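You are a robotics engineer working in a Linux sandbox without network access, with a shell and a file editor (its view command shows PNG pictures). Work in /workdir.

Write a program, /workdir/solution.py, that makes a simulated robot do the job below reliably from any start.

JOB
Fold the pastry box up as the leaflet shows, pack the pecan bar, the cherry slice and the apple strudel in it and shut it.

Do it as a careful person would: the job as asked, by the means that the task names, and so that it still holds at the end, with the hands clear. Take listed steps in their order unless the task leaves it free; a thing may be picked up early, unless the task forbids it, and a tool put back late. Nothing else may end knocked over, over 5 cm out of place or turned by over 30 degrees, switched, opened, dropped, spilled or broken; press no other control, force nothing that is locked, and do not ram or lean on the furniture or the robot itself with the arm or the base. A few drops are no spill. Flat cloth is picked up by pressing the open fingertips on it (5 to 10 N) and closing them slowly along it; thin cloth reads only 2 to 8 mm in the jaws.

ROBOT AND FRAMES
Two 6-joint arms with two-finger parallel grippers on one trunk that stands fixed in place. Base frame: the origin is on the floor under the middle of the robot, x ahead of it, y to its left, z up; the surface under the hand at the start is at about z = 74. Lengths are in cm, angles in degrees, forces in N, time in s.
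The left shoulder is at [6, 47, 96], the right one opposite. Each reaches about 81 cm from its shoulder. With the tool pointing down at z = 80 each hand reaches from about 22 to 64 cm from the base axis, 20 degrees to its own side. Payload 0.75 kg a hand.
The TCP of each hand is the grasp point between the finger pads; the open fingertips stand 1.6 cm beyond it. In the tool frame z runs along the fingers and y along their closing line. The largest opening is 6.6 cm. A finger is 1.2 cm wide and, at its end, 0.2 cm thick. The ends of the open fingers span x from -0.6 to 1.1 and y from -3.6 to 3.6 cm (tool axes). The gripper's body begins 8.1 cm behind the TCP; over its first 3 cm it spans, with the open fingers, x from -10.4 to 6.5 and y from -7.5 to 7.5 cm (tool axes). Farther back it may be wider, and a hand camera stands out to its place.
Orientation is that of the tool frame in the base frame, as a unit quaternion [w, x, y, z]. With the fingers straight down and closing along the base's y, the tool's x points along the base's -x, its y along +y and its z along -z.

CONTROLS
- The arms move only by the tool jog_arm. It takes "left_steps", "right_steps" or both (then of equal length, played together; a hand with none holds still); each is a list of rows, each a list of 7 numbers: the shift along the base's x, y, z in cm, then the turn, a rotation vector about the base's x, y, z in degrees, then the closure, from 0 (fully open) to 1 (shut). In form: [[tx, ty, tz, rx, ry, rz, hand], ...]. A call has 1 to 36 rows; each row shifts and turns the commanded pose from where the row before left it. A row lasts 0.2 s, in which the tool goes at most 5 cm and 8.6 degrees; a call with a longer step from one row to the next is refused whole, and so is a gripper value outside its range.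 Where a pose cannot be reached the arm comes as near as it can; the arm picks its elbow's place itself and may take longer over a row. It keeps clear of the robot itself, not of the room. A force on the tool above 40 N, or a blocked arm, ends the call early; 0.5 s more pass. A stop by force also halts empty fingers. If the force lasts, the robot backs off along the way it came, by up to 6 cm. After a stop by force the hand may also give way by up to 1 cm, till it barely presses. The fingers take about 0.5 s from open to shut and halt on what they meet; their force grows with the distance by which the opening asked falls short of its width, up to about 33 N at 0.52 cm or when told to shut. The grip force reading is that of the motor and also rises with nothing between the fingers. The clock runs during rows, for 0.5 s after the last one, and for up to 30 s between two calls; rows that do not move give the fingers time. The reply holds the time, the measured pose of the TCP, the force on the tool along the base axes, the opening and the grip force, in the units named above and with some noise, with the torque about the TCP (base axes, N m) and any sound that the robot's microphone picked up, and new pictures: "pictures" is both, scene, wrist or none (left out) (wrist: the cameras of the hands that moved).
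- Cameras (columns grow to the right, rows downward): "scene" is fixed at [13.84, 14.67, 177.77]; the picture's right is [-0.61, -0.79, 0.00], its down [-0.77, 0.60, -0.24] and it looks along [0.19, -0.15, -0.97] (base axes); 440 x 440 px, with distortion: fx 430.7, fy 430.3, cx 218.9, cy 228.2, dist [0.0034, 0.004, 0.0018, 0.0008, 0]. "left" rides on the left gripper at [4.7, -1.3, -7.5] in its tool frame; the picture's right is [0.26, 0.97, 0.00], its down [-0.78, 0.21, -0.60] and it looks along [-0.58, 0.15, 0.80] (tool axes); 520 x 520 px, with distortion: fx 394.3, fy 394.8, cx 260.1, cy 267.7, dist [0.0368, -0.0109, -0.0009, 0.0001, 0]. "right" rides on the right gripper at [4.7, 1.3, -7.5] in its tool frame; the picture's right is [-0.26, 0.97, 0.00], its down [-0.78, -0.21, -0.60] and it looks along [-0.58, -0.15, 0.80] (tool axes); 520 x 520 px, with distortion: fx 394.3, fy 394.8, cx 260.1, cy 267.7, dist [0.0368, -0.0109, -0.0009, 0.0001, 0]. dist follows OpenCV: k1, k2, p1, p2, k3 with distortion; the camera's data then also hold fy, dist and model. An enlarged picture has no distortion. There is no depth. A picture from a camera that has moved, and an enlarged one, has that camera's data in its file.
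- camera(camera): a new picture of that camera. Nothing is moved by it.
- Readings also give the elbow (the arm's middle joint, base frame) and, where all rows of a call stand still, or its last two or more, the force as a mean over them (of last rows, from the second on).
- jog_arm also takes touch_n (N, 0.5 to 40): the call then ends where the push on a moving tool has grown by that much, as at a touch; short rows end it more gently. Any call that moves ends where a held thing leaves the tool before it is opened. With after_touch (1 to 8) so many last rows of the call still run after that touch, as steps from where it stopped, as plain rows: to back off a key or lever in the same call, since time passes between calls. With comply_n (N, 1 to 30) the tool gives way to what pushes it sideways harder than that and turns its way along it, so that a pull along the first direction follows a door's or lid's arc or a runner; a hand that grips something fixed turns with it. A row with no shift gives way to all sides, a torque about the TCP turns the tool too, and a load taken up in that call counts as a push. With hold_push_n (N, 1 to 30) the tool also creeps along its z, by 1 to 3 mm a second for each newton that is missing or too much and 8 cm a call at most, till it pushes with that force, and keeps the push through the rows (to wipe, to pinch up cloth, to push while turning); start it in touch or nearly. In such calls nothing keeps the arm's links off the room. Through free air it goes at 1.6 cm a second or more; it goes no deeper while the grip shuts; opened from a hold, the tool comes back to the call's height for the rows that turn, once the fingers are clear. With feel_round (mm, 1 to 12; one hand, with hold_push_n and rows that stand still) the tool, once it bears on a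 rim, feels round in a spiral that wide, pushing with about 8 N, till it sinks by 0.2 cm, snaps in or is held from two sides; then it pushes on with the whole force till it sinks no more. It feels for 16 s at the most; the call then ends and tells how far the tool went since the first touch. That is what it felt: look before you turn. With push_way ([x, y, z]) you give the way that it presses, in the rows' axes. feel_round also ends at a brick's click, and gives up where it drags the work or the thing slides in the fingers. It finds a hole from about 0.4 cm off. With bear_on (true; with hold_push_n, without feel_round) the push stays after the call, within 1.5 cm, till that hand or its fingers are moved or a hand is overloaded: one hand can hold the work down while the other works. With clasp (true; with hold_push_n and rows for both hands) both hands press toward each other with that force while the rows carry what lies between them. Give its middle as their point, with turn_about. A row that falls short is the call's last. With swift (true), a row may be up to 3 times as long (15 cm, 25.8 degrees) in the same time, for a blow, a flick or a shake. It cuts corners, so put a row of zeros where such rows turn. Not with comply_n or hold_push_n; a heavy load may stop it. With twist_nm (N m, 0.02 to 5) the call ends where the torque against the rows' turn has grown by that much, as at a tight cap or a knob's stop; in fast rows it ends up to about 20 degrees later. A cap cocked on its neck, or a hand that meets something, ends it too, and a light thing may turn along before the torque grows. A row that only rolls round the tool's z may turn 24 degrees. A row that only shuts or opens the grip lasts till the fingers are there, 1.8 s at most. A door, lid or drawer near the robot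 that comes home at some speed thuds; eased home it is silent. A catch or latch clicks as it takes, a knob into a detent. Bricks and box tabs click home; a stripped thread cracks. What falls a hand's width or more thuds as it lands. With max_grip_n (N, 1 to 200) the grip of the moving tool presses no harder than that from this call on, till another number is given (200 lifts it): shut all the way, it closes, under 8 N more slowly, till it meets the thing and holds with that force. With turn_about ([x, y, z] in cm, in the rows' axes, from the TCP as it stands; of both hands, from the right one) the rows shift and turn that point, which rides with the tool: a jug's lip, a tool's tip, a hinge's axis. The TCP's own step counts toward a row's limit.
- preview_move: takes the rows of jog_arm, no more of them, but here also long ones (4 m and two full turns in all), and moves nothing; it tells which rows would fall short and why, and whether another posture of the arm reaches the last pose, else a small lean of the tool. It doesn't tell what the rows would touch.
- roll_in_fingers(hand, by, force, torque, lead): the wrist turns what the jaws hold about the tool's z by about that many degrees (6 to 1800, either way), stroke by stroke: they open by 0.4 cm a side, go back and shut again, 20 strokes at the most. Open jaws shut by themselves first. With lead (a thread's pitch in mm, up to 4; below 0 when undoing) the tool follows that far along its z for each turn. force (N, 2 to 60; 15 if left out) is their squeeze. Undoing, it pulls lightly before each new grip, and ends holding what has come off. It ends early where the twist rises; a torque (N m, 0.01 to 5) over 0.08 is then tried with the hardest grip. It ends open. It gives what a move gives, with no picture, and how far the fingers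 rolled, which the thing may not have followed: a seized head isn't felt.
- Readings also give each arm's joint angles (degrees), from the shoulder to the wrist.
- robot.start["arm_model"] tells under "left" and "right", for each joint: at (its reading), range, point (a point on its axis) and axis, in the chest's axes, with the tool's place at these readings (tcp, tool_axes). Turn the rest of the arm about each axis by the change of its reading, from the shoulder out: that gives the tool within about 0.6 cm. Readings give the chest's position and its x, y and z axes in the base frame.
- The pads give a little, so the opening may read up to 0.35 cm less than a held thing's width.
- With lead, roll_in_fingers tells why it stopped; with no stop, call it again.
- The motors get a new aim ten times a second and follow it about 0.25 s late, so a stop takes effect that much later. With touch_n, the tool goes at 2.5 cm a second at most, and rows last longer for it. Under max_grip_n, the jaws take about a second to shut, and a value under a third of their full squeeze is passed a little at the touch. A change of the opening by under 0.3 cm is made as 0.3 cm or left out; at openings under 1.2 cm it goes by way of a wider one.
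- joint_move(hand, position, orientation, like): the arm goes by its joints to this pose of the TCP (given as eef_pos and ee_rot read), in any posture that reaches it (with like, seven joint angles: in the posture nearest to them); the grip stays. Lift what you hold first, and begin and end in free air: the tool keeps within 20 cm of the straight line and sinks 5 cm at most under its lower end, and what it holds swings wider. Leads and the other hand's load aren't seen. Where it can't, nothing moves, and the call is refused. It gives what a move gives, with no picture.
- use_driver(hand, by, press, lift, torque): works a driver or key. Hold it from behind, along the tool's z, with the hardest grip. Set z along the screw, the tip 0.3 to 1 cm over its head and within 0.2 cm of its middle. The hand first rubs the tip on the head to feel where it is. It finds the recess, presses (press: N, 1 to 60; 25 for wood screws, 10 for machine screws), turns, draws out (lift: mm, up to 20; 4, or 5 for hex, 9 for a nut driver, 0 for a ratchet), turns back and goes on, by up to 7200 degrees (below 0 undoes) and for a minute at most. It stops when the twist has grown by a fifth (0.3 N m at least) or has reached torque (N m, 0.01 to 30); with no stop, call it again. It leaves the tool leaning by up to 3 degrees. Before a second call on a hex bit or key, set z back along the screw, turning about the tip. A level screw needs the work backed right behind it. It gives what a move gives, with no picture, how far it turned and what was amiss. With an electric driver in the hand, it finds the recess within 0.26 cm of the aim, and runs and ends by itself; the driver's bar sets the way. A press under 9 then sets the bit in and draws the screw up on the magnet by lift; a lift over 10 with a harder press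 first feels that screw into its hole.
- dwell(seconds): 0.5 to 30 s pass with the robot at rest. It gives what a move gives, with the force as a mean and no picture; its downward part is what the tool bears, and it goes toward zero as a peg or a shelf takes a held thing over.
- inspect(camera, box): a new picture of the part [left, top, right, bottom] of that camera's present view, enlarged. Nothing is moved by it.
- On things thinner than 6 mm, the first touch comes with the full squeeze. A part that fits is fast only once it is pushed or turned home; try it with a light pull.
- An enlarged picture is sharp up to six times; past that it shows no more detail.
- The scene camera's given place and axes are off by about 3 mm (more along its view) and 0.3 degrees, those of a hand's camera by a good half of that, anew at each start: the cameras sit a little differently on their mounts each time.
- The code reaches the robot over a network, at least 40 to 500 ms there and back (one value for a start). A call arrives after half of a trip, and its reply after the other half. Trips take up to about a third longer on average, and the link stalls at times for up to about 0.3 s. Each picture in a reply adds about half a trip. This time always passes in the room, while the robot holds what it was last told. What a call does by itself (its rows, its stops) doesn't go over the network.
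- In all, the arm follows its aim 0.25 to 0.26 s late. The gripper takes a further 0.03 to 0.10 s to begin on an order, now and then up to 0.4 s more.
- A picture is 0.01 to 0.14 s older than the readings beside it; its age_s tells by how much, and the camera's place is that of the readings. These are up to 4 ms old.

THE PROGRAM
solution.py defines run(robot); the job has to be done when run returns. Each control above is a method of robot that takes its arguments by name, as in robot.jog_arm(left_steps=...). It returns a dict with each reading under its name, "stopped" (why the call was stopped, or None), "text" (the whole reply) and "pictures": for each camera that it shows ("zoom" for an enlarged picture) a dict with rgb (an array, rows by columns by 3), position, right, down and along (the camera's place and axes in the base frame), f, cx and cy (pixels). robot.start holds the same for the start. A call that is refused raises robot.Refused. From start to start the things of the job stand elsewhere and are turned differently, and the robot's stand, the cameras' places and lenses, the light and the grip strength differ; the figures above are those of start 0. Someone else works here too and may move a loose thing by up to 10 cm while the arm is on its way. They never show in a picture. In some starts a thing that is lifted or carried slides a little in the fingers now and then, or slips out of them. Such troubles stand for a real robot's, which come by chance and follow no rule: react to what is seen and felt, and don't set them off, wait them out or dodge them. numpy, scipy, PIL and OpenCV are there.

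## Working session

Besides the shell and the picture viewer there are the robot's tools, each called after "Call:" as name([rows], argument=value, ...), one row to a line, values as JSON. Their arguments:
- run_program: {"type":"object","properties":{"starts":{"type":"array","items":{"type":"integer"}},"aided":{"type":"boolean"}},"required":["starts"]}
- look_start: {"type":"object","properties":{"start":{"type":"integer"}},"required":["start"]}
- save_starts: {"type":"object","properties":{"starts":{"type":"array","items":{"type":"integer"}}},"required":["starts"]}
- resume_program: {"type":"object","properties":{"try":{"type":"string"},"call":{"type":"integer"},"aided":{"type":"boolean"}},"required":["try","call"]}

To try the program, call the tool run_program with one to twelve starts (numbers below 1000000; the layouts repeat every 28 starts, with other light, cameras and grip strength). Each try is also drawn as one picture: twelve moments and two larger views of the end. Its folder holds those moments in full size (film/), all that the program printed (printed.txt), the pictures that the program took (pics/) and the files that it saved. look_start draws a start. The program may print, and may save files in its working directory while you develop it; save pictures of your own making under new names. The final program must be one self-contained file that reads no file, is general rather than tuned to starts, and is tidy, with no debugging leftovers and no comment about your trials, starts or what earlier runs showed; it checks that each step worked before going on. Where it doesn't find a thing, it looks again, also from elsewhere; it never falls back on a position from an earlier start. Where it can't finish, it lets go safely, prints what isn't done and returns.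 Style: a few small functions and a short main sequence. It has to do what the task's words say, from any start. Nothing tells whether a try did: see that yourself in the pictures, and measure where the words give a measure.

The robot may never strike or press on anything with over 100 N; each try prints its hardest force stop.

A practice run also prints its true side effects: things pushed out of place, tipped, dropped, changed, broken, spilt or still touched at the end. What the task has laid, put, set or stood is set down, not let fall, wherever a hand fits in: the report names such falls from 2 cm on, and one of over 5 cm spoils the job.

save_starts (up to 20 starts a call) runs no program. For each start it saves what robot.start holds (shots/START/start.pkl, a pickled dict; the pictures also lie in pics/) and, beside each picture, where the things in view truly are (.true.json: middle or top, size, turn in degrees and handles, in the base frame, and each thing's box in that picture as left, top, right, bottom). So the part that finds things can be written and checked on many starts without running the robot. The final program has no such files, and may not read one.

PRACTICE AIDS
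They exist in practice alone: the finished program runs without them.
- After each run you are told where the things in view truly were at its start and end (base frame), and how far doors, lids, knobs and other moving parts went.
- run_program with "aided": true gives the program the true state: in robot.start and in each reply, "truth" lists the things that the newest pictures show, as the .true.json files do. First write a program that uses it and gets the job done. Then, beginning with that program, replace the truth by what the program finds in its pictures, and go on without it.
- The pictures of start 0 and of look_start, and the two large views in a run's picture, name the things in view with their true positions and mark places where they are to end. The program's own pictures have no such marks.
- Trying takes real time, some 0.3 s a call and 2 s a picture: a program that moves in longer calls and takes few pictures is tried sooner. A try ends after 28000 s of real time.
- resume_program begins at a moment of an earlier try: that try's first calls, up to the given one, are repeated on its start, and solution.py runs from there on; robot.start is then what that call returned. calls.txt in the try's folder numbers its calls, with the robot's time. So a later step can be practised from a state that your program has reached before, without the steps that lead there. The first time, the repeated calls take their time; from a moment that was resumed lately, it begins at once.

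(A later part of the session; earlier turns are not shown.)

```bash
cd /workdir; awk '/==== placed/,0' runs/098_start75/log.txt | cut -c1-210 | head -170
```

```text
==== placed call 363 t=675.1 front=38.9 inner=21.1 left=76.5 LFE=92.7 LBE=93.0 right=75.4 RFE=93.4 RBE=93.6 @38.9,13.6,0
364l -0.2,5.6,10.5 e-0.1,-0.3,1.0 F8,-4,-4 w6.60/0   
365l 0.1,6.1,9.5 e0.1,0.1,0.1 F7,-4,-3 w6.60/0   
366l 0.0,6.1,8.3 e0.0,0.1,-0.1 F0,-0,2 w6.60/0   
367l -0.0,6.1,8.1 e-0.0,0.1,-0.2 F-0,0,3 w0.20/0   
368l -0.0,6.3,1.2 e-0.0,0.3,-0.1 F-4,2,5 w0.20/0   
369l 0.0,5.9,1.3 e0.0,-0.1,-0.0 F-3,3,3 w0.20/0   
370l 0.1,5.9,0.4 e0.1,-0.1,0.1 F-4,4,6 w0.20/0   
371l 0.1,5.8,0.3 e0.2,-0.2,-0.1 F-6,4,21 w0.15/0   
372r -4.2,-15.3,18.1 e-0.1,0.1,-0.2 F-8,-12,-4 w6.58/0   
373   look30 q=0.49 197 [181, 196, 197, 197] step [-0.  -0.1 -0.1  0.   0.2 -0. ] err [-0.4 -0.1  0.2] front=36±1(39) top=2±4(1) inner=23±5(21)
374r 3.0,-19.0,9.5 e-0.0,0.2,-0.0 F3,4,1 w6.58/0   
375r 3.0,-19.1,7.8 e0.0,0.1,-0.1 F1,1,4 w6.58/0   
376r 3.1,-19.2,7.6 e0.1,-0.0,-0.3 F-1,-2,1 w4.97/0   
377r 3.1,-18.4,4.2 e0.1,-0.1,-0.1 F-5,-5,4 w4.97/0   
378r 3.5,-8.4,6.3 e0.5,-0.1,0.4 F-6,-11,5 w4.75/1  front=93.3 top=9.5 inner=37.2 LFE=103.7 RFE=102.5 
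379r 3.5,-7.9,4.7 e0.4,0.1,0.4 F-6,-10,17 w4.80/2  front=93.0 top=13.9 inner=65.7 LFE=102.1 right=76.4 RFE=101.5 
380r 3.5,-7.9,4.4 e0.4,0.1,0.1 F-5,-7,18 w4.85/3  top=13.2 inner=73.4 left=77.6 right=77.6 RFE=101.9 
381r 3.4,-7.9,4.2 e0.4,0.1,-0.1 F-2,-1,18 w4.85/4  inner=77.1 left=78.5 right=78.5 
382r 3.4,-7.9,4.1 e0.4,0.0,-0.2 F-2,-0,19 w4.88/4  inner=80.0 left=79.3 right=79.2 
383r 3.4,-8.0,4.0 e0.4,0.0,-0.4 F1,3,20 w4.88/4  top=12.7 inner=83.7 left=80.2 LFE=101.5 right=80.2 RFE=101.3 
384r 3.4,-8.1,3.8 e0.4,-0.1,-0.5 F1,4,20 w4.90/5  front=91.8 top=12.1 inner=88.1 left=81.2 LFE=100.7 right=81.2 RFE=100.4 
385r 3.4,-8.2,3.6 e0.4,-0.2,-0.8 F-4,-1,22 w4.90/5  front=91.5 top=10.5 inner=95.1 left=82.4 LFE=99.1 right=82.3 RFE=98.8 
386r 3.4,-8.9,1.9 e0.4,-0.9,-2.4 F3,8,13 w4.90/5  front=89.6 top=24.2 inner=119.3 left=85.2 LFE=89.5 right=85.2 RFE=89.5 
387r 3.1,-8.0,1.8 e0.2,-0.1,-0.7 F-4,-7,5 w3.55/1  top=25.5 inner=120.4 left=85.9 right=85.9 
388r 2.6,-8.3,0.8 e-0.4,0.2,-0.7 F0,-1,-0 w1.52/3  front=90.4 top=49.7 inner=121.0 left=87.4 LFE=89.9 right=87.4 RFE=89.9 stopped in row 12 (right hand): the held thing left the tool; the commanded pose is now 
389l 0.2,5.6,0.3 e-0.0,-0.0,-0.1 F1,-2,13 w0.10/0  top=51.4 inner=120.5 
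390r 2.6,-8.5,0.7 e0.0,-0.2,-0.1 F-4,-7,1 w0.85/33  top=57.7 inner=121.5 
391l 0.3,5.6,0.3 e0.1,0.0,-0.0 F-1,1,2 w0.17/0  top=58.3 inner=121.0 
392l 0.1,5.8,7.0 e-0.1,0.2,-0.3 F0,-1,-6 w0.20/0  top=60.2 inner=119.3 z74.4 tilt2 
394l -8.6,-2.3,11.1 e4.4,4.0,-2.0 F-1,0,-1 w0.20/0  top=60.9 inner=118.6 z74.6 tilt2  left hand out of reach, approached as far as the arm can: row 36 (row 36: the arm would meet the other arm; short by 0.3 cm 
   room left hand would fall short: row 1, 2, 3, 4, 5 (row 1: the arm would meet the other arm; short by 2.0 cm and 6.0 degrees; no clear posture reaches the 
   room left hand would fall short: row 1, 2, 3, 4 (row 1: the arm would meet the other arm; short by 2.7 cm and 8.0 degrees; no clear posture reaches the las
   room left hand would fall short: row 1, 2, 3, 4, 5, 6 (row 1: the arm would meet the other arm; short by 2.7 cm and 7.0 degrees; another posture of the arm
   room left hand would fall short: row 1, 2, 3, 4 (row 1: the arm would meet the other arm; short by 2.7 cm and 6.0 degrees; another posture of the arm reach
   room left hand would fall short: row 1, 2, 3, 4 (row 1: the arm would meet the other arm; short by 2.6 cm and 8.0 degrees; another posture of the arm reach
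   room left hand would fall short: row 1, 2, 3, 4 (row 1: the arm would meet the other arm; short by 2.6 cm and 8.0 degrees; another posture of the arm reach
   room left hand would fall short: row 1, 2, 3, 4, 5 (row 1: the arm would meet the other arm; short by 2.0 cm and 7.0 degrees; no clear posture reaches the 
402r 2.8,-8.5,0.8 e0.2,-0.2,0.1 F3,4,1 w0.88/9  top=60.6 z74.6 tilt2 
403l -8.6,-2.3,11.1 e-1.7,5.8,5.2 F0,0,-1 w0.20/0   z74.6 tilt2  left hand out of reach, approached as far as the arm can: row 1 (row 1: the arm would meet the other arm; short by 1.4 cm and 3.0 degrees)
405l -8.5,-2.4,11.2 e-1.6,5.7,6.4 F-1,-1,3 w0.20/0   z74.5 tilt2  left hand out of reach, approached as far as the arm can: row 1 (row 1: the arm would meet the other arm; short by 0.3 cm and 0.0 degrees)
406l -8.5,-2.2,10.9 e-0.0,0.2,-0.2 F0,-1,3 w0.20/0   z74.5 tilt2 
407l -8.8,-2.1,10.4 e-0.3,0.3,-0.8 F1,-1,3 w0.20/0   z74.5 tilt2 
408l -8.8,-2.0,10.3 e-0.3,0.3,-0.9 F0,-1,3 w0.20/0   z74.5 tilt2 
409l -8.9,-2.0,10.3 e-0.4,0.3,-0.9 F0,-1,4 w0.20/0   z74.5 tilt2 
410l -8.9,-1.9,10.2 e-0.4,0.4,-1.0 F1,-1,4 w0.20/0   z74.5 tilt2 
411l -9.0,-1.8,10.1 e-0.5,0.5,-1.1 F0,1,3 w0.20/0   z74.5 tilt2 
412l -9.0,-1.8,10.0 e-0.5,0.5,-1.1 F0,-1,3 w0.20/0   z74.5 tilt2 
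413l -9.0,-1.8,10.0 e-0.5,0.6,-1.2 F-0,-0,2 w0.20/0   z74.4 tilt2 
414l -9.0,-1.8,10.0 e-0.5,0.6,-1.2 F-1,0,3 w0.20/0   z74.4 tilt2 
415l -8.7,-2.1,10.3 e-0.2,0.3,-0.9 F-0,2,-3 w0.20/0   z74.4 tilt2  left hand out of reach, approached as far as the arm can: row 5 (row 5: the arm would meet the other arm; short by 0.4 cm and 1.0 degrees)
416l -8.6,-2.4,13.0 e0.1,-0.3,0.2 F1,-1,-6 w0.20/0   z74.4 tilt2 
417l -8.2,-3.1,12.2 e-1.5,5.3,6.2 F-0,-0,3 w0.20/0   z74.4 tilt2  left hand out of reach, approached as far as the arm can: row 2 (row 2: the arm would meet the other arm; short by 0.6 cm and 2.0 degrees)
419l -8.1,-3.2,12.1 e-1.4,5.2,7.3 F1,-1,3 w0.20/0   z74.4 tilt2  left hand out of reach, approached as far as the arm can: row 3 (row 3: the arm would meet the other arm; short by 0.3 cm and 1.0 degrees)
420l -8.1,-3.2,12.0 e-0.0,0.0,-0.0 F-0,-1,3 w0.20/0   z74.4 tilt2 
421l -8.2,-3.2,12.0 e-0.0,0.0,-0.1 F-0,1,4 w0.20/0   z74.4 tilt2 
422l -8.2,-3.2,11.9 e-0.0,0.0,-0.1 F0,-1,3 w0.20/0   z74.4 tilt1 
423l -8.2,-3.2,11.9 e-0.0,0.1,-0.1 F0,2,3 w0.20/0   z74.4 tilt1 
424l -8.2,-3.2,11.9 e-0.0,0.1,-0.2 F0,1,3 w0.20/0   z74.4 tilt1 
425l -8.2,-3.1,11.9 e-0.1,0.1,-0.2 F1,0,2 w0.20/0   z74.4 tilt1 
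426l -8.2,-3.1,11.8 e-0.1,0.1,-0.2 F0,0,2 w0.20/0   z74.4 tilt1 
427l -8.2,-3.1,11.8 e-0.1,0.1,-0.2 F-1,1,1 w0.20/0   z74.4 tilt1 
428l -8.2,-3.1,11.8 e-0.1,0.1,-0.3 F-0,2,2 w0.20/0   z74.4 tilt1 
429l -7.0,-4.7,14.5 e1.0,-1.4,2.4 F1,-2,-5 w0.20/0   z74.4 tilt1 
430l -6.8,-5.2,17.8 e1.3,-1.9,3.2 F1,-1,-5 w0.20/0   z74.4 tilt1 
431l -5.6,-8.0,12.8 e0.7,-0.0,6.6 F0,1,3 w0.20/0   z74.4 tilt1  left hand out of reach, approached as far as the arm can: row 7 (row 7: the arm would meet the other arm; short by 0.8 cm and 2.0 degrees)
433l -5.6,-8.0,12.7 e0.7,-0.0,7.7 F-0,-2,3 w0.20/0   z74.4 tilt1  left hand out of reach, approached as far as the arm can: row 3 (row 3: the arm would meet the other arm; short by 0.3 cm and 0.0 degrees)
434l -5.6,-8.0,12.7 e-0.0,0.0,-0.0 F-0,-1,4 w0.20/0   z74.4 tilt1 
435l -5.6,-8.0,12.6 e-0.0,0.1,-0.1 F-1,-1,3 w0.20/0   z74.4 tilt1 
436l -5.6,-8.0,12.6 e-0.0,0.1,-0.1 F-0,0,2 w0.20/0   z74.4 tilt1  left hand out of reach, approached as far as the arm can: row 3 (row 3: the arm would meet the other arm; short by 0.3 cm and 0.0 degrees)
437l -5.6,-8.0,12.6 e-0.0,0.0,-0.0 F-1,-0,3 w0.20/0   z74.3 tilt1 
438l -5.8,-7.9,14.3 e-0.2,0.1,-0.8 F1,-1,-6 w0.20/0   z74.3 tilt1 
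439l -5.8,-7.8,12.7 e0.5,0.5,6.5 F-1,-0,3 w0.20/0   z74.3 tilt1  left hand out of reach, approached as far as the arm can: row 3 (row 3: the arm would meet the other arm; short by 1.0 cm and 0.0 degrees)
441l -5.8,-7.8,12.6 e0.5,0.5,7.5 F1,-0,4 w0.20/0   z74.3 tilt1  left hand out of reach, approached as far as the arm can: row 2 (row 2: the arm would meet the other arm; short by 0.3 cm and 0.0 degrees)
442l -5.8,-7.8,12.5 e-0.0,0.0,-0.0 F1,0,4 w0.20/0   z74.3 tilt1 
443l -5.8,-7.8,12.5 e-0.0,0.0,-0.1 F0,0,4 w0.20/0   z74.3 tilt1 
444l -5.8,-7.8,12.5 e-0.0,0.0,-0.1 F-0,1,3 w0.20/0   z74.3 tilt1  left hand out of reach, approached as far as the arm can: row 1 (row 1: the arm would meet the other arm; short by 0.3 cm and 0.0 degrees)
445l -5.8,-7.8,12.5 e-0.0,0.0,-0.0 F-0,1,2 w0.20/0   z74.3 tilt1 
446l -6.0,-7.6,14.1 e-0.2,0.2,-0.8 F0,-1,-7 w0.20/0   z74.3 tilt1 
447l -6.1,-7.8,12.6 e0.2,1.1,6.3 F1,-0,3 w0.20/0   z74.3 tilt1  left hand out of reach, approached as far as the arm can: row 3 (row 3: the arm would meet the other arm; short by 1.0 cm and 0.0 degrees)
449l -6.0,-7.9,12.5 e0.3,1.0,7.5 F0,-0,3 w0.20/0   z74.3 tilt1  left hand out of reach, approached as far as the arm can: row 2 (row 2: the arm would meet the other arm; short by 0.4 cm and 0.0 degrees)
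450l -6.0,-7.8,12.4 e-0.0,0.0,-0.0 F-1,-0,3 w0.20/0   z74.3 tilt1 
451l -6.0,-7.8,12.4 e-0.0,0.0,-0.1 F0,0,3 w0.20/0   z74.3 tilt1 
452l -6.0,-7.8,12.4 e-0.0,0.0,-0.1 F-1,1,3 w0.20/0   z74.3 tilt1  left hand out of reach, approached as far as the arm can: row 1 (row 1: the arm would meet the other arm; short by 0.3 cm and 0.0 degrees)
453l -6.0,-7.8,12.4 e0.0,0.0,-0.0 F-0,-1,3 w0.20/0   z74.3 tilt1 
454l -6.2,-7.6,14.1 e-0.1,0.2,-0.8 F0,0,-6 w0.20/0   z74.3 tilt1 
455l -5.2,-9.0,10.6 e1.0,-1.2,4.3 F-2,2,2 w0.20/0  top=60.8 inner=118.7 @39.5,13.3,0 stopped in row 10 (left hand): the force on the tool passed its limit at 40 N (the reading the right forearm leant on somethi
457l -5.1,-9.3,10.4 e1.1,-1.5,5.3 F-1,0,3 w0.20/0   stopped in row 17 (left hand): the force on the tool passed its limit at 40 N (the reading the right forearm leant on something, up to 32 N hardest press of b
458l -5.1,-9.2,10.4 e-0.0,0.0,-0.0 F0,-1,3 w0.20/0    the right forearm leant on something, up to 6 N hardest press of base, trunk or arm so far: 33 N
459l -5.4,-8.6,9.2 e-0.3,0.6,-1.2 F-0,-1,3 w0.20/0    hardest press of base, trunk or arm so far: 33 N
460l -6.0,-8.2,7.9 e-0.9,1.0,-2.4 F-1,-1,6 w0.23/1    hardest press of base, trunk or arm so far: 33 N
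461l -6.2,-7.1,6.2 e-1.1,2.0,-4.1 F0,0,4 w0.20/0    hardest press of base, trunk or arm so far: 33 N
462l -6.3,-7.0,6.0 e-1.1,2.2,-4.3 F-0,-1,4 w0.20/0    hardest press of base, trunk or arm so far: 33 N
463l -6.3,-6.8,5.7 e-1.2,2.3,-4.6 F-2,-0,4 w0.20/0    hardest press of base, trunk or arm so far: 33 N
464l -6.4,-6.8,5.7 e-1.2,2.3,-4.6 F-0,1,3 w0.20/0    hardest press of base, trunk or arm so far: 33 N
465l -6.3,-6.8,5.7 e-1.2,2.3,-4.6 F-1,-0,2 w0.20/0    hardest press of base, trunk or arm so far: 33 N
466l -6.4,-6.8,5.7 e-1.2,2.4,-4.7 F-0,1,3 w0.20/0    hardest press of base, trunk or arm so far: 33 N
467l -5.4,-8.8,9.2 e-0.3,0.4,-1.2 F-0,-1,-6 w0.20/0    hardest press of base, trunk or arm so far: 33 N
468l -5.3,-9.2,12.6 e-0.2,0.0,-0.3 F1,-2,-5 w0.20/0    hardest press of base, trunk or arm so far: 33 N
469l -12.0,-6.6,15.6 e-0.1,0.0,-0.3 F2,-9,-2 w0.20/0    hardest press of base, trunk or arm so far: 33 N
471l -2.8,3.5,10.6 e-2.6,-2.7,1.2 F7,-7,-3 w0.20/0    hardest press of base, trunk or arm so far: 33 N
472l 0.0,6.0,9.6 e0.0,-0.0,0.2 F6,-3,-2 w0.20/0    hardest press of base, trunk or arm so far: 33 N
473l 0.0,6.0,8.3 e0.0,-0.0,0.0 F1,-0,3 w0.20/0    hardest press of base, trunk or arm so far: 33 N
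474l -0.0,6.0,8.2 e-0.0,0.0,-0.1 F1,0,4 w0.20/0    hardest press of base, trunk or arm so far: 33 N
475l -0.1,6.1,1.1 e-0.1,0.1,-0.2 F-5,3,4 w0.20/0  LBE=93.2  hardest press of base, trunk or arm so far: 33 N
476l 0.1,6.0,0.4 e0.1,0.0,0.1 F-5,4,7 w0.20/0    hardest press of base, trunk or arm so far: 33 N
477l 0.2,5.9,0.3 e0.2,-0.1,-0.0 F-2,1,18 w0.12/0    hardest press of base, trunk or arm so far: 33 N
478r 2.9,-14.0,6.6 e-0.1,-0.1,-0.3 F8,10,-5 w4.90/0  front=52.9 top=32.4 inner=67.8 left=76.5 LFE=87.1 right=75.5 RFE=87.5  hardest press of base, trunk or arm so far: 33 N
479r 2.9,-14.0,6.6 e-0.1,-0.1,-0.3 F7,9,-4 w4.90/0    hardest press of base, trunk or arm so far: 33 N
480r 2.9,-14.1,12.6 e-0.1,-0.2,-0.4 F0,0,-6 w4.90/0    hardest press of base, trunk or arm so far: 33 N
481l 0.3,5.9,0.3 e0.3,-0.0,0.0 F-3,3,5 w0.20/0    hardest press of base, trunk or arm so far: 33 N
482l 0.1,6.1,9.4 e0.1,0.1,0.1 F0,-1,-5 w0.20/0    hardest press of base, trunk or arm so far: 33 N
483l 0.0,6.2,12.5 e0.0,0.2,0.0 F1,-1,-7 w0.20/0    hardest press of base, trunk or arm so far: 33 N
484l -9.0,20.7,26.5 e-0.0,0.1,0.1 F1,-0,-5 w0.20/0    hardest press of base, trunk or arm so far: 33 N
486r -1.0,-17.4,17.9 e0.1,-0.1,0.0 F-9,-12,-2 w4.90/0    hardest press of base, trunk or arm so far: 33 N
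487r -1.0,-17.4,17.9 e0.1,-0.1,0.0 F-3,-5,-0 w6.60/0    hardest press of base, trunk or arm so far: 33 N
488   look31 q=0.60 199 [110, 155, 156, 174] step [-0.   0.  -0.3  0.8 -0.5  0. ] err [-0.3 -0.1 -0.1] front=53±2(53) top=26±9(32) inner=73±9(68) left=77±2(76) LFE=93±1(87) RFE=93±1(88)
489l -0.4,6.8,10.4 e-0.4,0.8,1.0 F-5,4,2 w0.20/0    hardest press of base, trunk or arm so far: 33 N
490l 0.1,6.1,9.5 e0.1,0.1,0.0 F-5,4,3 w0.20/0    hardest press of base, trunk or arm so far: 33 N
491l 0.1,6.0,8.4 e0.1,0.0,0.1 F1,-0,3 w0.20/0    hardest press of base, trunk or arm so far: 33 N
492l 0.1,6.0,8.4 e0.1,0.0,0.1 F0,1,4 w0.20/0    hardest press of base, trunk or arm so far: 33 N
493l 0.0,6.2,1.3 e-0.0,0.2,-0.0 F-4,3,4 w0.20/0    hardest press of base, trunk or arm so far: 33 N
494l 0.2,6.1,0.4 e0.2,0.1,0.0 F-3,2,5 w0.20/0    hardest press of base, trunk or arm so far: 33 N
495l 0.2,6.0,0.3 e0.2,0.0,-0.0 F-3,2,18 w0.10/0    hardest press of base, trunk or arm so far: 33 N
496r -4.1,-15.5,18.4 e0.0,-0.2,0.1 F-9,-14,-3 w6.60/0    hardest press of base, trunk or arm so far: 33 N
497   look32 q=0.59 184 [183, 183, 184, 183] step [-0.  -0.  -0.1 -0.  -0.   0. ] err [-0.3 -0.1 -0.1] top=25±7(32) inner=75±7(68) LFE=93±1(87) RFE=93±1(88)
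498r 2.9,-11.9,11.4 e-0.1,0.0,0.3 F0,1,3 w6.60/0    hardest press of base, trunk or arm so far: 33 N
499r 3.0,-12.0,11.4 e0.0,-0.0,0.3 F-1,-2,3 w5.00/0    hardest press of base, trunk or arm so far: 33 N
500r 3.0,-11.8,6.3 e-0.0,-0.3,0.1 F-3,-4,3 w5.00/0    hardest press of base, trunk or arm so far: 33 N
501r 3.0,-11.4,6.2 e-0.1,0.1,0.0 F-3,-6,2 w5.00/0    hardest press of base, trunk or arm so far: 33 N
502r 3.0,-8.1,6.6 e-0.0,0.3,0.7 F-8,-12,7 w4.70/0  front=59.0 top=35.8 inner=70.1 LFE=92.6 RFE=95.1  hardest press of base, trunk or arm so far: 33 N
503r 2.9,-6.6,6.8 e-0.1,1.3,2.5 F-9,-9,26 w4.80/0  front=74.7 top=46.5 inner=58.4 left=81.2 LFE=115.7 right=80.9 RFE=118.5  hardest press of base, trunk or arm so far: 33 N
504r 2.9,-13.8,6.7 e-0.1,0.1,-0.2 F6,8,-4 w4.95/0  front=41.6 top=34.5 inner=71.6 left=76.5 LFE=80.3 right=75.5 RFE=86.5  hardest press of base, trunk or arm so far: 33 N
505r 2.9,-13.8,6.8 e-0.1,0.1,-0.2 F6,9,-3 w4.95/0    hardest press of base, trunk or arm so far: 33 N
506r 3.0,-13.8,12.7 e0.0,0.1,-0.2 F0,0,-6 w4.95/0    hardest press of base, trunk or arm so far: 33 N
507l 0.4,5.9,0.4 e0.4,-0.1,0.1 F2,-0,-0 w0.20/0    hardest press of base, trunk or arm so far: 33 N
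508l 0.1,6.1,9.4 e0.0,0.1,0.1 F1,-0,-6 w0.20/0    hardest press of base, trunk or arm so far: 33 N
509l 0.2,6.0,12.5 e0.1,0.0,0.1 F1,-1,-6 w0.20/0    hardest press of base, trunk or arm so far: 33 N
510l -9.9,21.1,26.5 e0.0,0.1,0.1 F1,-1,-5 w0.20/0    hardest press of base, trunk or arm so far: 33 N
511r -1.2,-17.2,17.6 e-0.0,0.1,-0.3 F-8,-11,-2 w4.95/0    hardest press of base, trunk or arm so far: 33 N
512r -1.2,-17.1,17.7 e-0.0,0.1,-0.2 F-2,-4,-0 w6.60/0    hardest press of base, trunk or arm so far: 33 N
513   look33 q=0.67 238 [178, 174, 179, 153] step [ 0.   0.   0.   0.1 -0.2  0. ] err [-0.3 -0.2 -0.1] top=28±5(34) inner=80±6(72) left=77±2(76) LFE=93±1(80) RFE=93±1(86)
514l -0.4,6.9,10.4 e-0.4,1.0,0.9 F-5,4,3 w0.20/0    hardest press of base, trunk or arm so far: 33 N
515l 0.1,6.2,9.5 e0.1,0.2,0.0 F-6,5,2 w0.20/0    hardest press of base, trunk or arm so far: 33 N
516l 0.1,6.0,8.3 e0.1,0.0,0.0 F2,1,3 w0.20/0    hardest press of base, trunk or arm so far: 33 N
517l 0.0,6.1,8.3 e0.0,0.1,-0.0 F1,1,3 w0.20/0    hardest press of base, trunk or arm so far: 33 N
518l 0.0,6.2,1.3 e0.0,0.2,-0.0 F-4,2,4 w0.20/0    hardest press of base, trunk or arm so far: 33 N
519l 0.2,6.1,0.4 e0.2,0.1,0.1 F-5,3,6 w0.20/1    hardest press of base, trunk or arm so far: 33 N
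520l 0.3,6.0,0.3 e0.3,0.0,-0.0 F-2,1,17 w0.10/0   @40.0,12.9,0  hardest press of base, trunk or arm so far: 33 N
521r -4.2,-15.2,18.0 e-0.1,0.1,-0.3 F-9,-14,-3 w6.60/0    hardest press of base, trunk or arm so far: 33 N
522   look34 q=0.62 193 [192, 193, 193, 193] step [-0.  -0.1 -0.   0.1 -0.   0. ] err [-0.4 -0.1 -0.1] top=28±4(34) inner=81±5(72) LFE=93±1(80) RFE=93±1(86)
523r 3.0,-12.8,10.6 e-0.0,0.2,0.0 F1,1,4 w6.60/0    hardest press of base, trunk or arm so far: 33 N
524r 3.0,-12.8,10.6 e-0.0,0.1,-0.0 F-1,-1,2 w5.00/0    hardest press of base, trunk or arm so far: 33 N
525r 3.0,-12.4,5.7 e0.0,0.0,-0.0 F-3,-3,3 w5.00/0    hardest press of base, trunk or arm so far: 33 N
526r 3.0,-8.1,6.5 e0.0,0.3,0.6 F-8,-10,7 w4.70/0  front=48.8 top=35.7 inner=74.8 LFE=88.6 RFE=90.4  hardest press of base, trunk or arm so far: 33 N
527r 3.0,-6.5,6.7 e-0.0,1.4,2.4 F-10,-11,27 w4.80/0  front=66.1 top=43.8 inner=67.6 left=82.0 LFE=114.4 right=81.7 RFE=116.8  hardest press of base, trunk or arm so far: 33 N
528r 2.9,-13.7,6.5 e-0.1,0.2,-0.4 F8,10,-4 w4.92/0  front=41.6 top=34.5 inner=71.6 left=76.5 LFE=82.1 right=75.5 RFE=82.2  hardest press of base, trunk or arm so far: 33 N
529r 2.9,-13.7,6.6 e-0.1,0.2,-0.4 F6,9,-5 w4.92/0    hardest press of base, trunk or arm so far: 33 N
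530r 2.9,-13.8,12.6 e-0.1,0.1,-0.4 F0,0,-5 w4.92/0    hardest press of base, trunk or arm so far: 33 N
531l 0.3,5.9,0.3 e0.4,-0.1,0.0 F1,-0,1 w0.15/0    hardest press of base, trunk or arm so far: 33 N
532l 0.1,6.0,9.4 e0.1,0.0,0.1 F2,-1,-5 w0.20/0    hardest press of base, trunk or arm so far: 33 N
533l 0.1,6.2,12.5 e0.1,0.1,0.0 F1,-2,-5 w0.20/0    hardest press of base, trunk or arm so far: 33 N
534l -10.1,21.3,26.5 e-0.0,0.1,0.1 F2,0,-4 w0.20/0    hardest press of base, trunk or arm so far: 33 N
535r -1.2,-17.1,17.5 e0.1,0.1,-0.4 F-9,-13,-3 w4.92/0    hardest press of base, trunk or arm so far: 33 N
536r -1.2,-17.1,17.6 e0.0,0.1,-0.3 F-9,-11,-3 w6.60/0    hardest press of base, trunk or arm so far: 33 N
537   look35 q=0.69 251 [180, 161, 181, 157] step [-0.   0.  -0.   0.  -0.2 -0. ] err [-0.2 -0.2 -0.1] top=28±5(34) inner=80±6(72) left=77±2(76) LFE=93±1(82) RFE=93±1(82)
==== TROUBLE 537 the tabs of the front wall do not lock Traceback (most recent call last):|  File "solution.py", line 1666, in attempt|    return step(cell)|  File "solution.py", line 1590, in fold_front|    lo
538l -10.1,21.5,26.6 e0.0,0.1,0.2 F3,-1,-2 w0.20/0    hardest press of base, trunk or arm so far: 33 N
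539l -10.1,21.5,26.7 e-0.0,0.1,0.3 F2,-0,-2 w1.70/0    hardest press of base, trunk or arm so far: 33 N
540l -10.2,21.5,31.4 e-0.1,0.1,-0.0 F2,-0,-4 w1.70/0    hardest press of base, trunk or arm so far: 33 N
```

```bash
cd /workdir; for d in runs/09[4-8]_*; do echo -n "$(basename $d): "; grep -c "room" $d/log.txt | tr '\n' ' '; grep "   room" $d/log.txt | head -7 | python3 -c "
import sys,re
print([ (re.findall(r'short by ([0-9.]+)',l) or ['0'])[0] for l in sys.stdin],end=' ')"; awk '/   room/{f=1} /==== clicked/{f=0} f' $d/log.txt | grep -c "out of reach"; done | paste - - | cut -c1-200
```

```text
094_start1: 0 [] 0	094_start4: 0 [] 0
095_start1: 7 ['0.7', '0', '0', '0', '0', '0', '1.2'] 0	095_start19: 7 ['2.9', '1.7', '1.4', '1.1', '0', '1.0', '0.8'] 4
095_start34: 7 ['0', '0', '0', '0', '0', '0', '0'] 0	095_start36: 7 ['3.5', '2.5', '1.4', '0', '0.4', '0', '1.1'] 0
095_start37: 7 ['0', '0', '0', '0', '0', '0', '0'] 0	095_start4: 7 ['0', '0', '0', '0', '0', '0', '0'] 0
095_start41: 7 ['0', '0', '0', '0', '0', '0', '0'] 0	095_start48: 7 ['3.2', '2.4', '1.3', '3.2', '3.2', '1.2', '1.2'] 0
095_start7: 7 ['0', '0', '0', '0', '0', '0', '0'] 0	096_start28: 7 ['0', '0', '0', '0', '0', '0', '0'] 0
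096_start33: 7 ['0', '0', '0', '0', '0', '0', '0'] 0	096_start39: 7 ['0', '0', '0', '0', '0', '0', '0'] 0
096_start42: 7 ['0', '0', '0', '0', '0', '0', '0'] 0	096_start43: 7 ['0', '0', '0', '0', '0', '0', '0'] 0
096_start44: 7 ['0', '0', '0', '0', '0', '0', '0'] 0	096_start45: 7 ['0', '0', '0', '0', '0', '0', '0'] 0
096_start46: 7 ['0', '0', '0', '0', '0', '0', '0'] 0	096_start49: 7 ['2.5', '1.5', '0.6', '0', '0', '0', '3.3'] 0
096_start50: 7 ['0', '0', '0', '0', '0', '0', '0.4'] 0	096_start51: 7 ['0', '0', '0', '0', '0', '0', '0'] 0
096_start52: 7 ['0', '0', '0', '0', '0', '0', '0.5'] 0	097_start29: 7 ['2.6', '1.8', '0.9', '0', '0', '0', '3.1'] 0
097_start32: 7 ['0', '0', '0', '0', '0', '0', '0.4'] 0	097_start35: 7 ['0', '0', '0', '0', '0', '0', '0'] 0
097_start40: 7 ['0', '0', '0', '0', '0', '0', '0'] 0	097_start45: 7 ['0', '0', '0', '0', '0', '0', '0'] 0
097_start47: 7 ['0.7', '2.8', '1.5', '0.8', '0.6', '0.6', '1.7'] 1	097_start49: 7 ['0', '0', '0', '0', '0', '0', '0'] 0
097_start50: 7 ['2.5', '1.4', '0', '0', '0', '0', '0.4'] 0	097_start51: 7 ['0', '0', '0', '0', '0', '0', '0'] 0
097_start53: 7 ['0', '0', '0', '0', '0', '0', '0'] 0	097_start54: 7 ['0', '0', '0', '0', '0', '0', '0'] 0
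097_start55: 7 ['0', '0', '0', '0', '0', '0', '0'] 0	098_start29: 7 ['0', '0', '0', '0', '0', '0', '0'] 0
098_start35: 7 ['0', '0', '0', '0', '0', '0', '0'] 0	098_start51: 7 ['0', '0', '0', '0', '0', '0', '0'] 0
098_start56: 7 ['0', '0', '0', '0', '0', '0', '0'] 0	098_start57: 7 ['0', '0', '0', '0', '0', '0', '0'] 0
098_start60: 7 ['0', '0', '0', '0', '0', '0', '0'] 0	098_start64: 7 ['3.4', '2.7', '1.7', '0.4', '0.7', '0.4', '1.1'] 0
098_start65: 7 ['1.1', '0.4', '0', '0', '0', '0', '1.5'] 0	098_start68: 7 ['0.4', '1.6', '2.4', '2.8', '1.8', '2.5', '0'] 0
098_start69: 0 [] 0	098_start75: 7 ['2.0', '2.7', '2.7', '2.7', '2.6', '2.6', '2.0'] 14
098_start76: 7 ['0', '0', '0', '0', '0', '0', '0'] 0	
```

```bash
cd /workdir; grep -l "held thing left" runs/0[89]*/log.txt | while read f; do grep -H "held thing left" $f | cut -c6-170; done | tail -50
```

```text
081_start19/log.txt:100l -7.1,0.1,0.7 e-0.1,0.1,-0.1 F-4,2,4 w1.25/2 a43 ask1.3 goal1.4 left=132.8 stopped in row 6 (left hand): the held thing left the tool; the co
081_start3/log.txt:98l -7.4,0.1,0.6 e-0.4,0.1,-0.2 F4,0,3 w1.40/0 a43 ask1.4 goal1.5 left=128.8 stopped in row 6 (left hand): the held thing left the tool; the comma
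081_start7/log.txt:108l -7.2,-0.0,0.5 e-0.2,-0.1,-0.2 F11,-6,2 w1.21/3 a43 ask1.3 goal1.4 left=132.3 stopped in row 5 (left hand): the held thing left the tool; the 
083_start10/log.txt:398r 2.9,-8.5,1.2 e-0.0,-0.0,-0.3 F-1,-4,0 w1.50/4  front=90.4 top=47.8 inner=121.4 left=87.3 LFE=89.9 right=87.3 RFE=89.9 stopped in row 12 (rig
086_start2/log.txt:872l -8.5,22.2,2.8 e0.4,-0.2,0.4 F-0,0,-1 w0.82/0  LW=82.8 stopped in row 3 (left hand): the held thing left the tool; the commanded pose is now t
086_start2/log.txt:891l -9.6,22.4,1.8 e0.4,0.0,0.2 F-0,1,-2 w0.72/0  LW=70.3 @41.7,2.9,4 stopped in row 4 (left hand): the held thing left the tool; the commanded po
092_start1/log.txt:286l 6.0,2.9,1.2 e0.2,-0.1,0.2 F0,-1,3 w2.16/0 a43 ask2.1 goal2.2 right=133.4 stopped in row 6 (left hand): the held thing left the tool; the comm
092_start1/log.txt:499r 2.6,-8.4,0.8 e-0.3,0.1,-0.7 F0,1,-1 w1.49/1  front=90.4 top=50.5 inner=120.4 left=87.4 LFE=89.8 right=87.4 RFE=89.8 stopped in row 12 (right 
092_start1/log.txt:500l 0.3,5.6,0.7 e0.1,0.0,0.0 F0,-0,1 w0.19/0  front=90.7 top=52.1 inner=124.3 stopped in row 4 (right hand): the held thing left the tool; the co
092_start12/log.txt:419r 3.2,-8.1,2.3 e0.2,-0.2,-0.3 F0,0,3 w3.32/1  front=87.9 top=9.3 inner=125.4 left=87.1 LFE=89.4 right=87.1 RFE=89.4 stopped in row 6 (right ha
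092_start7/log.txt:802r 23.0,-16.0,5.1 e-0.1,0.2,-3.3 F-8,-6,0 w0.82/0   stopped in row 4 (right hand): the held thing left the tool; the commanded pose is now the s
092_start7/log.txt:819r 23.2,-15.3,5.3 e-0.1,-0.0,-3.2 F-11,-8,1 w0.95/0   stopped in row 4 (right hand): the held thing left the tool; the commanded pose is now the
092_start7/log.txt:836r 23.5,-14.8,5.8 e-0.0,-0.0,-2.7 F-14,-11,-0 w0.29/0   stopped in row 4 (right hand): the held thing left the tool; the commanded pose is now t
092_start7/log.txt:892r 23.5,-14.8,4.7 e-0.2,-0.4,-3.8 F4,5,1 w1.13/0   stopped in row 4 (right hand): the held thing left the tool; the commanded pose is now the st
095_start1/log.txt:236l 6.9,2.9,1.0 e-0.2,-0.1,0.2 F0,0,3 w1.24/2 a43 ask1.3 goal1.4 right=133.2 stopped in row 6 (left hand): the held thing left the tool; the comm
095_start19/log.txt:109l -7.1,0.3,0.5 e-0.1,0.3,-0.2 F-5,3,2 w1.37/6 a44 ask1.3 goal1.4 LFE=-5.2 LBE=-5.1 stopped in row 3 (left hand): the held thing left the tool;
095_start34/log.txt:137l -7.4,0.1,1.1 e-0.3,0.1,0.3 F-1,2,4 w1.25/0 a43 ask1.3 goal1.4  stopped in row 5 (left hand): the held thing left the tool; the commanded pos
095_start36/log.txt:429r 2.9,-8.4,0.9 e-0.1,0.1,-0.6 F-2,-1,1 w1.46/10  front=90.5 top=45.6 inner=123.6 left=87.2 right=87.2 stopped in row 12 (right hand): the held
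095_start36/log.txt:430l 0.2,5.6,0.8 e0.0,-0.0,0.0 F1,-0,-0 w0.09/0  top=49.2 inner=120.5 stopped in row 1 (right hand): the held thing left the tool; the commanded 
095_start4/log.txt:98l -7.1,0.1,0.9 e-0.1,0.0,0.1 F1,-1,3 w1.32/2 a43 ask1.3 goal1.4 left=132.5 stopped in row 6 (left hand): the held thing left the tool; the comma
095_start41/log.txt:147l -6.9,-0.0,1.2 e0.2,-0.0,0.4 F-1,2,4 w1.25/2 a43 ask1.3 goal1.4 left=131.4 stopped in row 6 (left hand): the held thing left the tool; the co
095_start41/log.txt:261l 7.1,3.0,1.2 e0.0,0.0,0.4 F1,-1,2 w1.28/1 a43 ask1.3 goal1.4 right=131.9 stopped in row 6 (left hand): the held thing left the tool; the comm
096_start43/log.txt:600l 0.0,27.7,0.8 e0.0,0.0,0.1 F2,-2,3 w1.07/0 a43 ask0.7 goal0.7 flap=158.2 stopped in row 6 (left hand): the held thing left the tool; the comm
096_start44/log.txt:832r 16.2,-34.9,8.4 e0.2,0.1,0.0 F3,1,-0 w2.02/0   stopped in row 6 (right hand): the held thing left the tool; the commanded pose is now the sto
096_start45/log.txt:205l 6.9,3.2,1.0 e-0.1,0.2,0.2 F-1,1,2 w1.30/2 a43 ask1.3 goal1.4 right=132.8 stopped in row 6 (left hand): the held thing left the tool; the com
096_start50/log.txt:695r 3.2,-7.7,3.0 e0.2,0.2,0.5 F2,1,2 w3.58/3  front=90.7 top=12.3 inner=105.1 left=81.8 LFE=91.1 right=81.8 RFE=91.1 stopped in row 6 (right han
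097_start29/log.txt:811r 25.1,-17.2,5.4 e-0.3,-0.3,-2.7 F-10,-3,1 w1.24/0   stopped in row 5 (right hand): the held thing left the tool; the commanded pose is now th
097_start32/log.txt:404r 2.3,-8.2,0.5 e-0.7,0.3,-1.0 F1,-0,-1 w1.46/2  front=90.4 top=51.1 inner=120.5 left=87.5 right=87.5 stopped in row 12 (right hand): the held 
097_start35/log.txt:1142r 23.3,-13.3,4.9 e-0.2,-0.0,-6.0 F-5,-6,1 w1.29/0   stopped in row 4 (right hand): the held thing left the tool; the commanded pose is now th
097_start35/log.txt:1325r 20.9,-14.8,3.1 e0.6,-0.1,1.0 F-1,-0,0 w0.65/0   stopped in row 7 (right hand): the held thing left the tool; the commanded pose is now the 
097_start40/log.txt:258l 7.3,3.0,0.9 e0.3,-0.0,0.1 F-1,-0,3 w1.34/0 a43 ask1.3 goal1.4 right=124.9 stopped in row 3 (left hand): the held thing left the tool; the co
097_start45/log.txt:121l -7.0,-0.0,1.0 e0.0,-0.0,0.3 F-5,4,3 w1.21/2 a43 ask1.3 goal1.4 left=132.2 stopped in row 6 (left hand): the held thing left the tool; the co
097_start50/log.txt:110l -7.1,0.1,1.0 e-0.1,0.1,0.2 F-2,3,5 w1.35/2 a43 ask1.4 goal1.5 left=130.7 stopped in row 6 (left hand): the held thing left the tool; the com
097_start55/log.txt:224l 5.5,2.9,1.3 e-0.3,-0.1,0.2 F0,-0,2 w2.26/3 a43 ask2.3 goal2.4 right=137.6 RFE=-7.2 stopped in row 6 (left hand): the held thing left the too
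098_start29/log.txt:751r 25.1,-16.9,4.6 e-0.3,-0.1,-3.5 F1,1,-0 w1.34/0   stopped in row 4 (right hand): the held thing left the tool; the commanded pose is now the 
098_start35/log.txt:841r 6.2,-5.2,10.9 e10.6,-5.4,-0.3 F4,5,1 w0.82/0   stopped in row 24 (right hand): the held thing left the tool; the commanded pose is now th st
098_start56/log.txt:411r 3.0,-8.7,0.9 e-0.0,-0.2,-0.6 F-1,-2,1 w1.49/3  front=90.4 top=50.3 inner=120.6 left=87.5 LFE=89.8 right=87.5 RFE=89.8 stopped in row 11 (rig
098_start57/log.txt:224l 6.4,3.0,0.9 e-0.5,0.0,0.1 F1,0,4 w1.50/1 a43 ask1.4 goal1.5 right=131.6 stopped in row 6 (left hand): the held thing left the tool; the comm
098_start60/log.txt:420r 2.7,-8.5,0.9 e-0.3,0.0,-0.6 F-8,-11,1 w1.61/2  front=90.3 top=49.0 inner=120.3 left=87.5 right=87.4 @39.6,9.3,0 stopped in row 12 (right han
098_start64/log.txt:121l -7.2,0.0,0.9 e-0.1,-0.0,0.1 F2,-1,4 w1.28/1 a43 ask1.3 goal1.4 left=130.1 stopped in row 6 (left hand): the held thing left the tool; the co
098_start65/log.txt:237l 6.8,3.0,0.9 e-0.2,0.0,0.1 F-0,-0,2 w1.36/2 a43 ask1.4 goal1.5 right=133.5 stopped in row 6 (left hand): the held thing left the tool; the co
098_start69/log.txt:191l 7.6,3.1,1.5 e-0.1,0.1,0.0 F-2,1,6 w2.84/0 a44 ask2.9 goal1.4 right=96.7 stopped in row 2 (left hand): the held thing left the tool; the comm
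098_start75/log.txt:388r 2.6,-8.3,0.8 e-0.4,0.2,-0.7 F0,-1,-0 w1.52/3  front=90.4 top=49.7 inner=121.0 left=87.4 LFE=89.9 right=87.4 RFE=89.9 stopped in row 12 (righ
```

```bash
cd /workdir; grep -E "look[0-9]|expect|felt|====" runs/098_start69/log.txt | cut -c1-190 | head -48; ls dev/*.py; cat dev/e19.py | head -50
```

```text
  3   look0 q=0.81 236 [55, 234, 233, 234] step [ 2.7 -0.4  2.7 -1.4  0.6 -0.1] err [ 0.1 -0.7  0.8] 
  5   look1 q=0.76 264 [263, 264, 264, 264] step [-0.3 -0.   0.   0.2  0.3 -0.1] err [ 0.3 -0.3  0.2] 
  9   look2 q=0.81 278 [64, 278, 278, 278] step [ 1.4  1.1  2.7 -0.4  0.2  0.2] err [ 0.3 -0.5  0.5] 
 11   look3 q=0.80 264 [230, 264, 264, 264] step [ 0.3 -0.6 -0.1  0.  -0.1 -0.1] err [ 0.2 -0.6  0.1] 
==== get_bearings call 16 t=31.1  @33.3,20.6,25
 29   look4 q=0.82 213 [100, 213, 213, 213] step [ 0.  -0.  -1.5 -0.5 -0.5 -0. ] err [ 0.1 -0.7 -0.4] 
 31   look5 q=0.82 144 [144, 144, 144, 144] step [ 0.   0.  -0.1 -0.1 -0.  -0. ] err [ 0.1 -0.7 -0.5] 
   expect left 25
 55   look6 q=0.81 258 [18, 257, 257, 257] step [-0.   0.   0.6  1.6  0.6  0. ] err [ 0.1 -0.6  0.1] left=18±3(16)
 57   look7 q=0.84 144 [144, 144, 143, 143] step [-0. -0. -0. -0. -0.  0.] err [ 0.1 -0.6  0. ] left=17±2(16)
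   expect left 36
 81   look8 q=0.79 253 [188, 252, 252, 252] step [-0.   0.  -0.   0.6  0.2  0. ] err [ 0.2 -0.7 -0. ] left=31±2(33)
 83   look9 q=0.80 174 [174, 173, 173, 174] step [-0.   0.1 -0.  -0.   0.   0. ] err [ 0.2 -0.7 -0.1] left=31±1(33)
   expect left 76
106   look10 q=0.72 253 [181, 247, 249, 232] step [ 0.1  0.  -0.1  0.4  0.   0. ] err [ 0.2 -0.7 -0.2] left=91±1(71)
118   look11 q=0.56 179 [178, 178, 179, 179] step [ 0.1  0.1  0.2 -0.  -0.2 -0. ] err [ 0.3 -0.7 -0.7] left=94±1(72)
120   look12 q=0.84 142 [142, 142, 142, 142] step [-0.  0. -0. -0. -0.  0.] err [ 0.2 -0.7 -0.8] left=94±1(72)
   expect right 15
145   look13 q=0.77 131 [57, 129, 130, 129] step [-0.   0.  -0.2 -0.7  0.3  0. ] err [ 0.2 -0.6  0.1] left=94±1(71) right=15±4(14)
147   look14 q=0.87 148 [148, 147, 148, 147] step [-0.1  0.   0.  -0.  -0.   0. ] err [ 0.2 -0.6  0. ] left=94±1(71) right=14±2(14)
   expect right 34
173   look15 q=0.75 177 [126, 126, 126, 126] step [-0.   0.   0.3 -0.1  0.1  0. ] err [ 0.2 -0.6 -0.7] left=94±1(71) right=31±6(33)
175   look16 q=0.86 196 [196, 195, 195, 196] step [-0.1 -0.  -0.1 -0.  -0.   0. ] err [ 0.2 -0.6 -0.7] left=94±1(71) right=33±3(33)
   expect right 44
199   look17 q=0.70 156 [22, 155, 155, 155] step [ 0.   0.   0.1 -1.2  0.3 -0. ] err [ 0.2 -0.6 -0.6] left=94±1(71)
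201   look18 q=0.80 185 [185, 185, 184, 185] step [-0.1  0.   0.  -0.  -0.  -0. ] err [ 0.2 -0.6 -0.6] left=94±1(71)
   expect right 76
228   look19 q=0.55 144 [89, 141, 143, 142] step [-0.   0.   0.1 -0.1  0.1  0. ] err [ 0.2 -0.6 -0.5] left=94±1(71)
==== fold_sides call 228 t=405.9 left=70.8 right=76.9 @36.3,20.2,-10
230   look20 q=0.75 135 [135, 135, 135, 135] step [-0.  -0.   0.1  0.   0.  -0. ] err [ 0.2 -0.6 -0.4] left=94±1(71)
   expect inner 18
257   look21 q=0.62 183 [99, 183, 183, 183] step [ 0.1  0.1 -0.2  0.5  1.3 -0. ] err [ 0.3 -0.6 -0.6] inner=3±3(6) left=95±0(71)
259   look22 q=0.76 139 [138, 138, 138, 139] step [-0.   0.  -0.1 -0.1  0.1 -0. ] err [ 0.3 -0.6 -0.7] inner=4±2(6) left=95±0(71)
   expect inner 25
284   look23 q=0.63 205 [142, 193, 193, 193] step [ 0.1  0.  -0.4  0.1  0.6  0. ] err [ 0.2 -0.6 -0. ] inner=24±4(24) left=95±0(71)
296   look24 q=0.55 195 [194, 195, 189, 195] step [ 0.  -0.   0.5 -0.1 -0.2  0. ] err [ 0.2 -0.7 -0.5] inner=24±4(24) left=94±1(72)
298   look25 q=0.53 147 [147, 145, 147, 147] step [ 0.   0.  -0.2  0.   0.1  0. ] err [ 0.2 -0.6 -0.6] inner=24±4(24) left=94±0(72)
309   look26 q=0.53 145 [143, 145, 145, 144] step [ 0.1 -0.1  0.   0.1  0.1 -0. ] err [ 0.2 -0.6 -0.6] inner=24±4(24) left=95±0(71)
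felt left back ear 0.74
324   look27 q=0.56 159 [141, 141, 141, 141] step [-0.  -0.   0.   0.1  0.2  0. ] err [ 0.2 -0.6 -0.6] inner=24±4(24) left=95±1(71) LBE=94±2(94)
felt right back ear 0.68
339   look28 q=0.57 167 [133, 135, 134, 133] step [-0.1  0.1 -0.   0.   0.  -0. ] err [ 0.2 -0.5 -0.7] inner=24±4(24) left=95±1(71)
353   look29 q=0.53 203 [196, 203, 203, 203] step [-0.2 -0.  -0.1  0.2 -0.2  0. ] err [ 0.  -0.3 -0.5] left=95±0(71)
felt left front ear 0.66
368   look30 q=0.54 214 [198, 200, 196, 199] step [-0.1 -0.  -0.4 -0.1 -0.1  0. ] err [ 0.  -0.5 -0.9] inner=26±1(24) left=95±1(67) LFE=1±1(96)
felt left front ear 0.64
385   look31 q=0.53 204 [202, 200, 200, 200] step [-0.1  0.  -0.1  0.   0.   0. ] err [-0.  -0.4 -0. ] inner=26±1(24) left=96±1(68) LFE=-4±1(100)
felt left front ear 0.62
dev/dry.py
dev/ds.py
dev/ds2.py
dev/e1.py
dev/e10.py
dev/e11.py
dev/e12.py
dev/e13.py
dev/e14.py
dev/e15.py
dev/e16.py
dev/e17.py
dev/e18.py
dev/e19.py
dev/e2.py
dev/e3.py
dev/e4.py
dev/e5.py
dev/e6.py
dev/e7.py
dev/e8.py
dev/e9.py
dev/ed.py
dev/fin.py
dev/final.py
dev/k.py
dev/kin.py
dev/lay.py
dev/lead.py
dev/lib0.py
dev/m1.py
dev/mall.py
dev/mont.py
dev/mtest.py
dev/off.py
dev/ortho.py
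dev/pry.py
dev/pry2.py
dev/reach.py
dev/reach2.py
dev/rep.py
dev/rep2.py
dev/res.py
dev/resume.py
dev/t.py
dev/tools.py
dev/vis.py
dev/wings.py
import glob,re,collections
for d in sorted(glob.glob('/workdir/runs/09[2-8]_*')):
    L=open(d+'/log.txt').read().split('\n'); seen={}
    for l in L:
        if ' look' in l and 'err' in l:
            for n,a,s,t in re.findall(r'(\w+)=(-?\d+)±(\d+)\((-?\d+)\)',l):
                if abs(int(a)-int(t))>max(9,3*int(s)): seen.setdefault(n,[]).append((int(l.split()[0]),int(a),int(t)))
    if seen: print(d[14:],{n:(v[0],len(v)) for n,v in seen.items()})
F=[]
for d in sorted(glob.glob('/workdir/runs/09[2-8]_*')):
    L=open(d+'/log.txt').read().split('\n'); cur={}
    for i,l in enumerate(L):
        m=re.match(r'felt (\w+) (\w+) ear ([\d.]+)',l)
        if m:
            k=(m[1][0]+m[2][0]+'E').upper(); v=[float(x) for j in L[i-12:i+4] if re.match(r'\d+[lr] ',j) for x in re.findall(k+r'=([-\d.]+)',j)]
            F.append((float(m[3]),v[-1] if v else None,d[14:],k))
print(len(F)); print(sorted(F,key=lambda f:f[0])[:6]); print(sorted(F,key=lambda f:f[0])[-5:]); print(sorted([f for f in F if f[1] is not None],key=lambda f:f[1])[:6])
X=collections.defaultdict(list)
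for d in sorted(glob.glob('/workdir/runs/09[2-8]_*')):
    L=open(d+'/log.txt').read().split('\n')
    for i,l in enumerate(L):
        m=re.match(r' +expect ([a-z ]+) (\d+)',l)
        if m and int(m[2])>55:
            k={'left wing':'LW','right wing':'RW'}.get(m[1],m[1]); v=[float(x) for j in L[i-12:i] if re.match(r'\d+[lr] ',j) for x in re.findall(r' '+k+r'=([-\d.]+)',j)]
            if v: X[m[1]].append(round(v[-1]-int(m[2])))
for k,v in X.items(): print(k,sorted(v))
```

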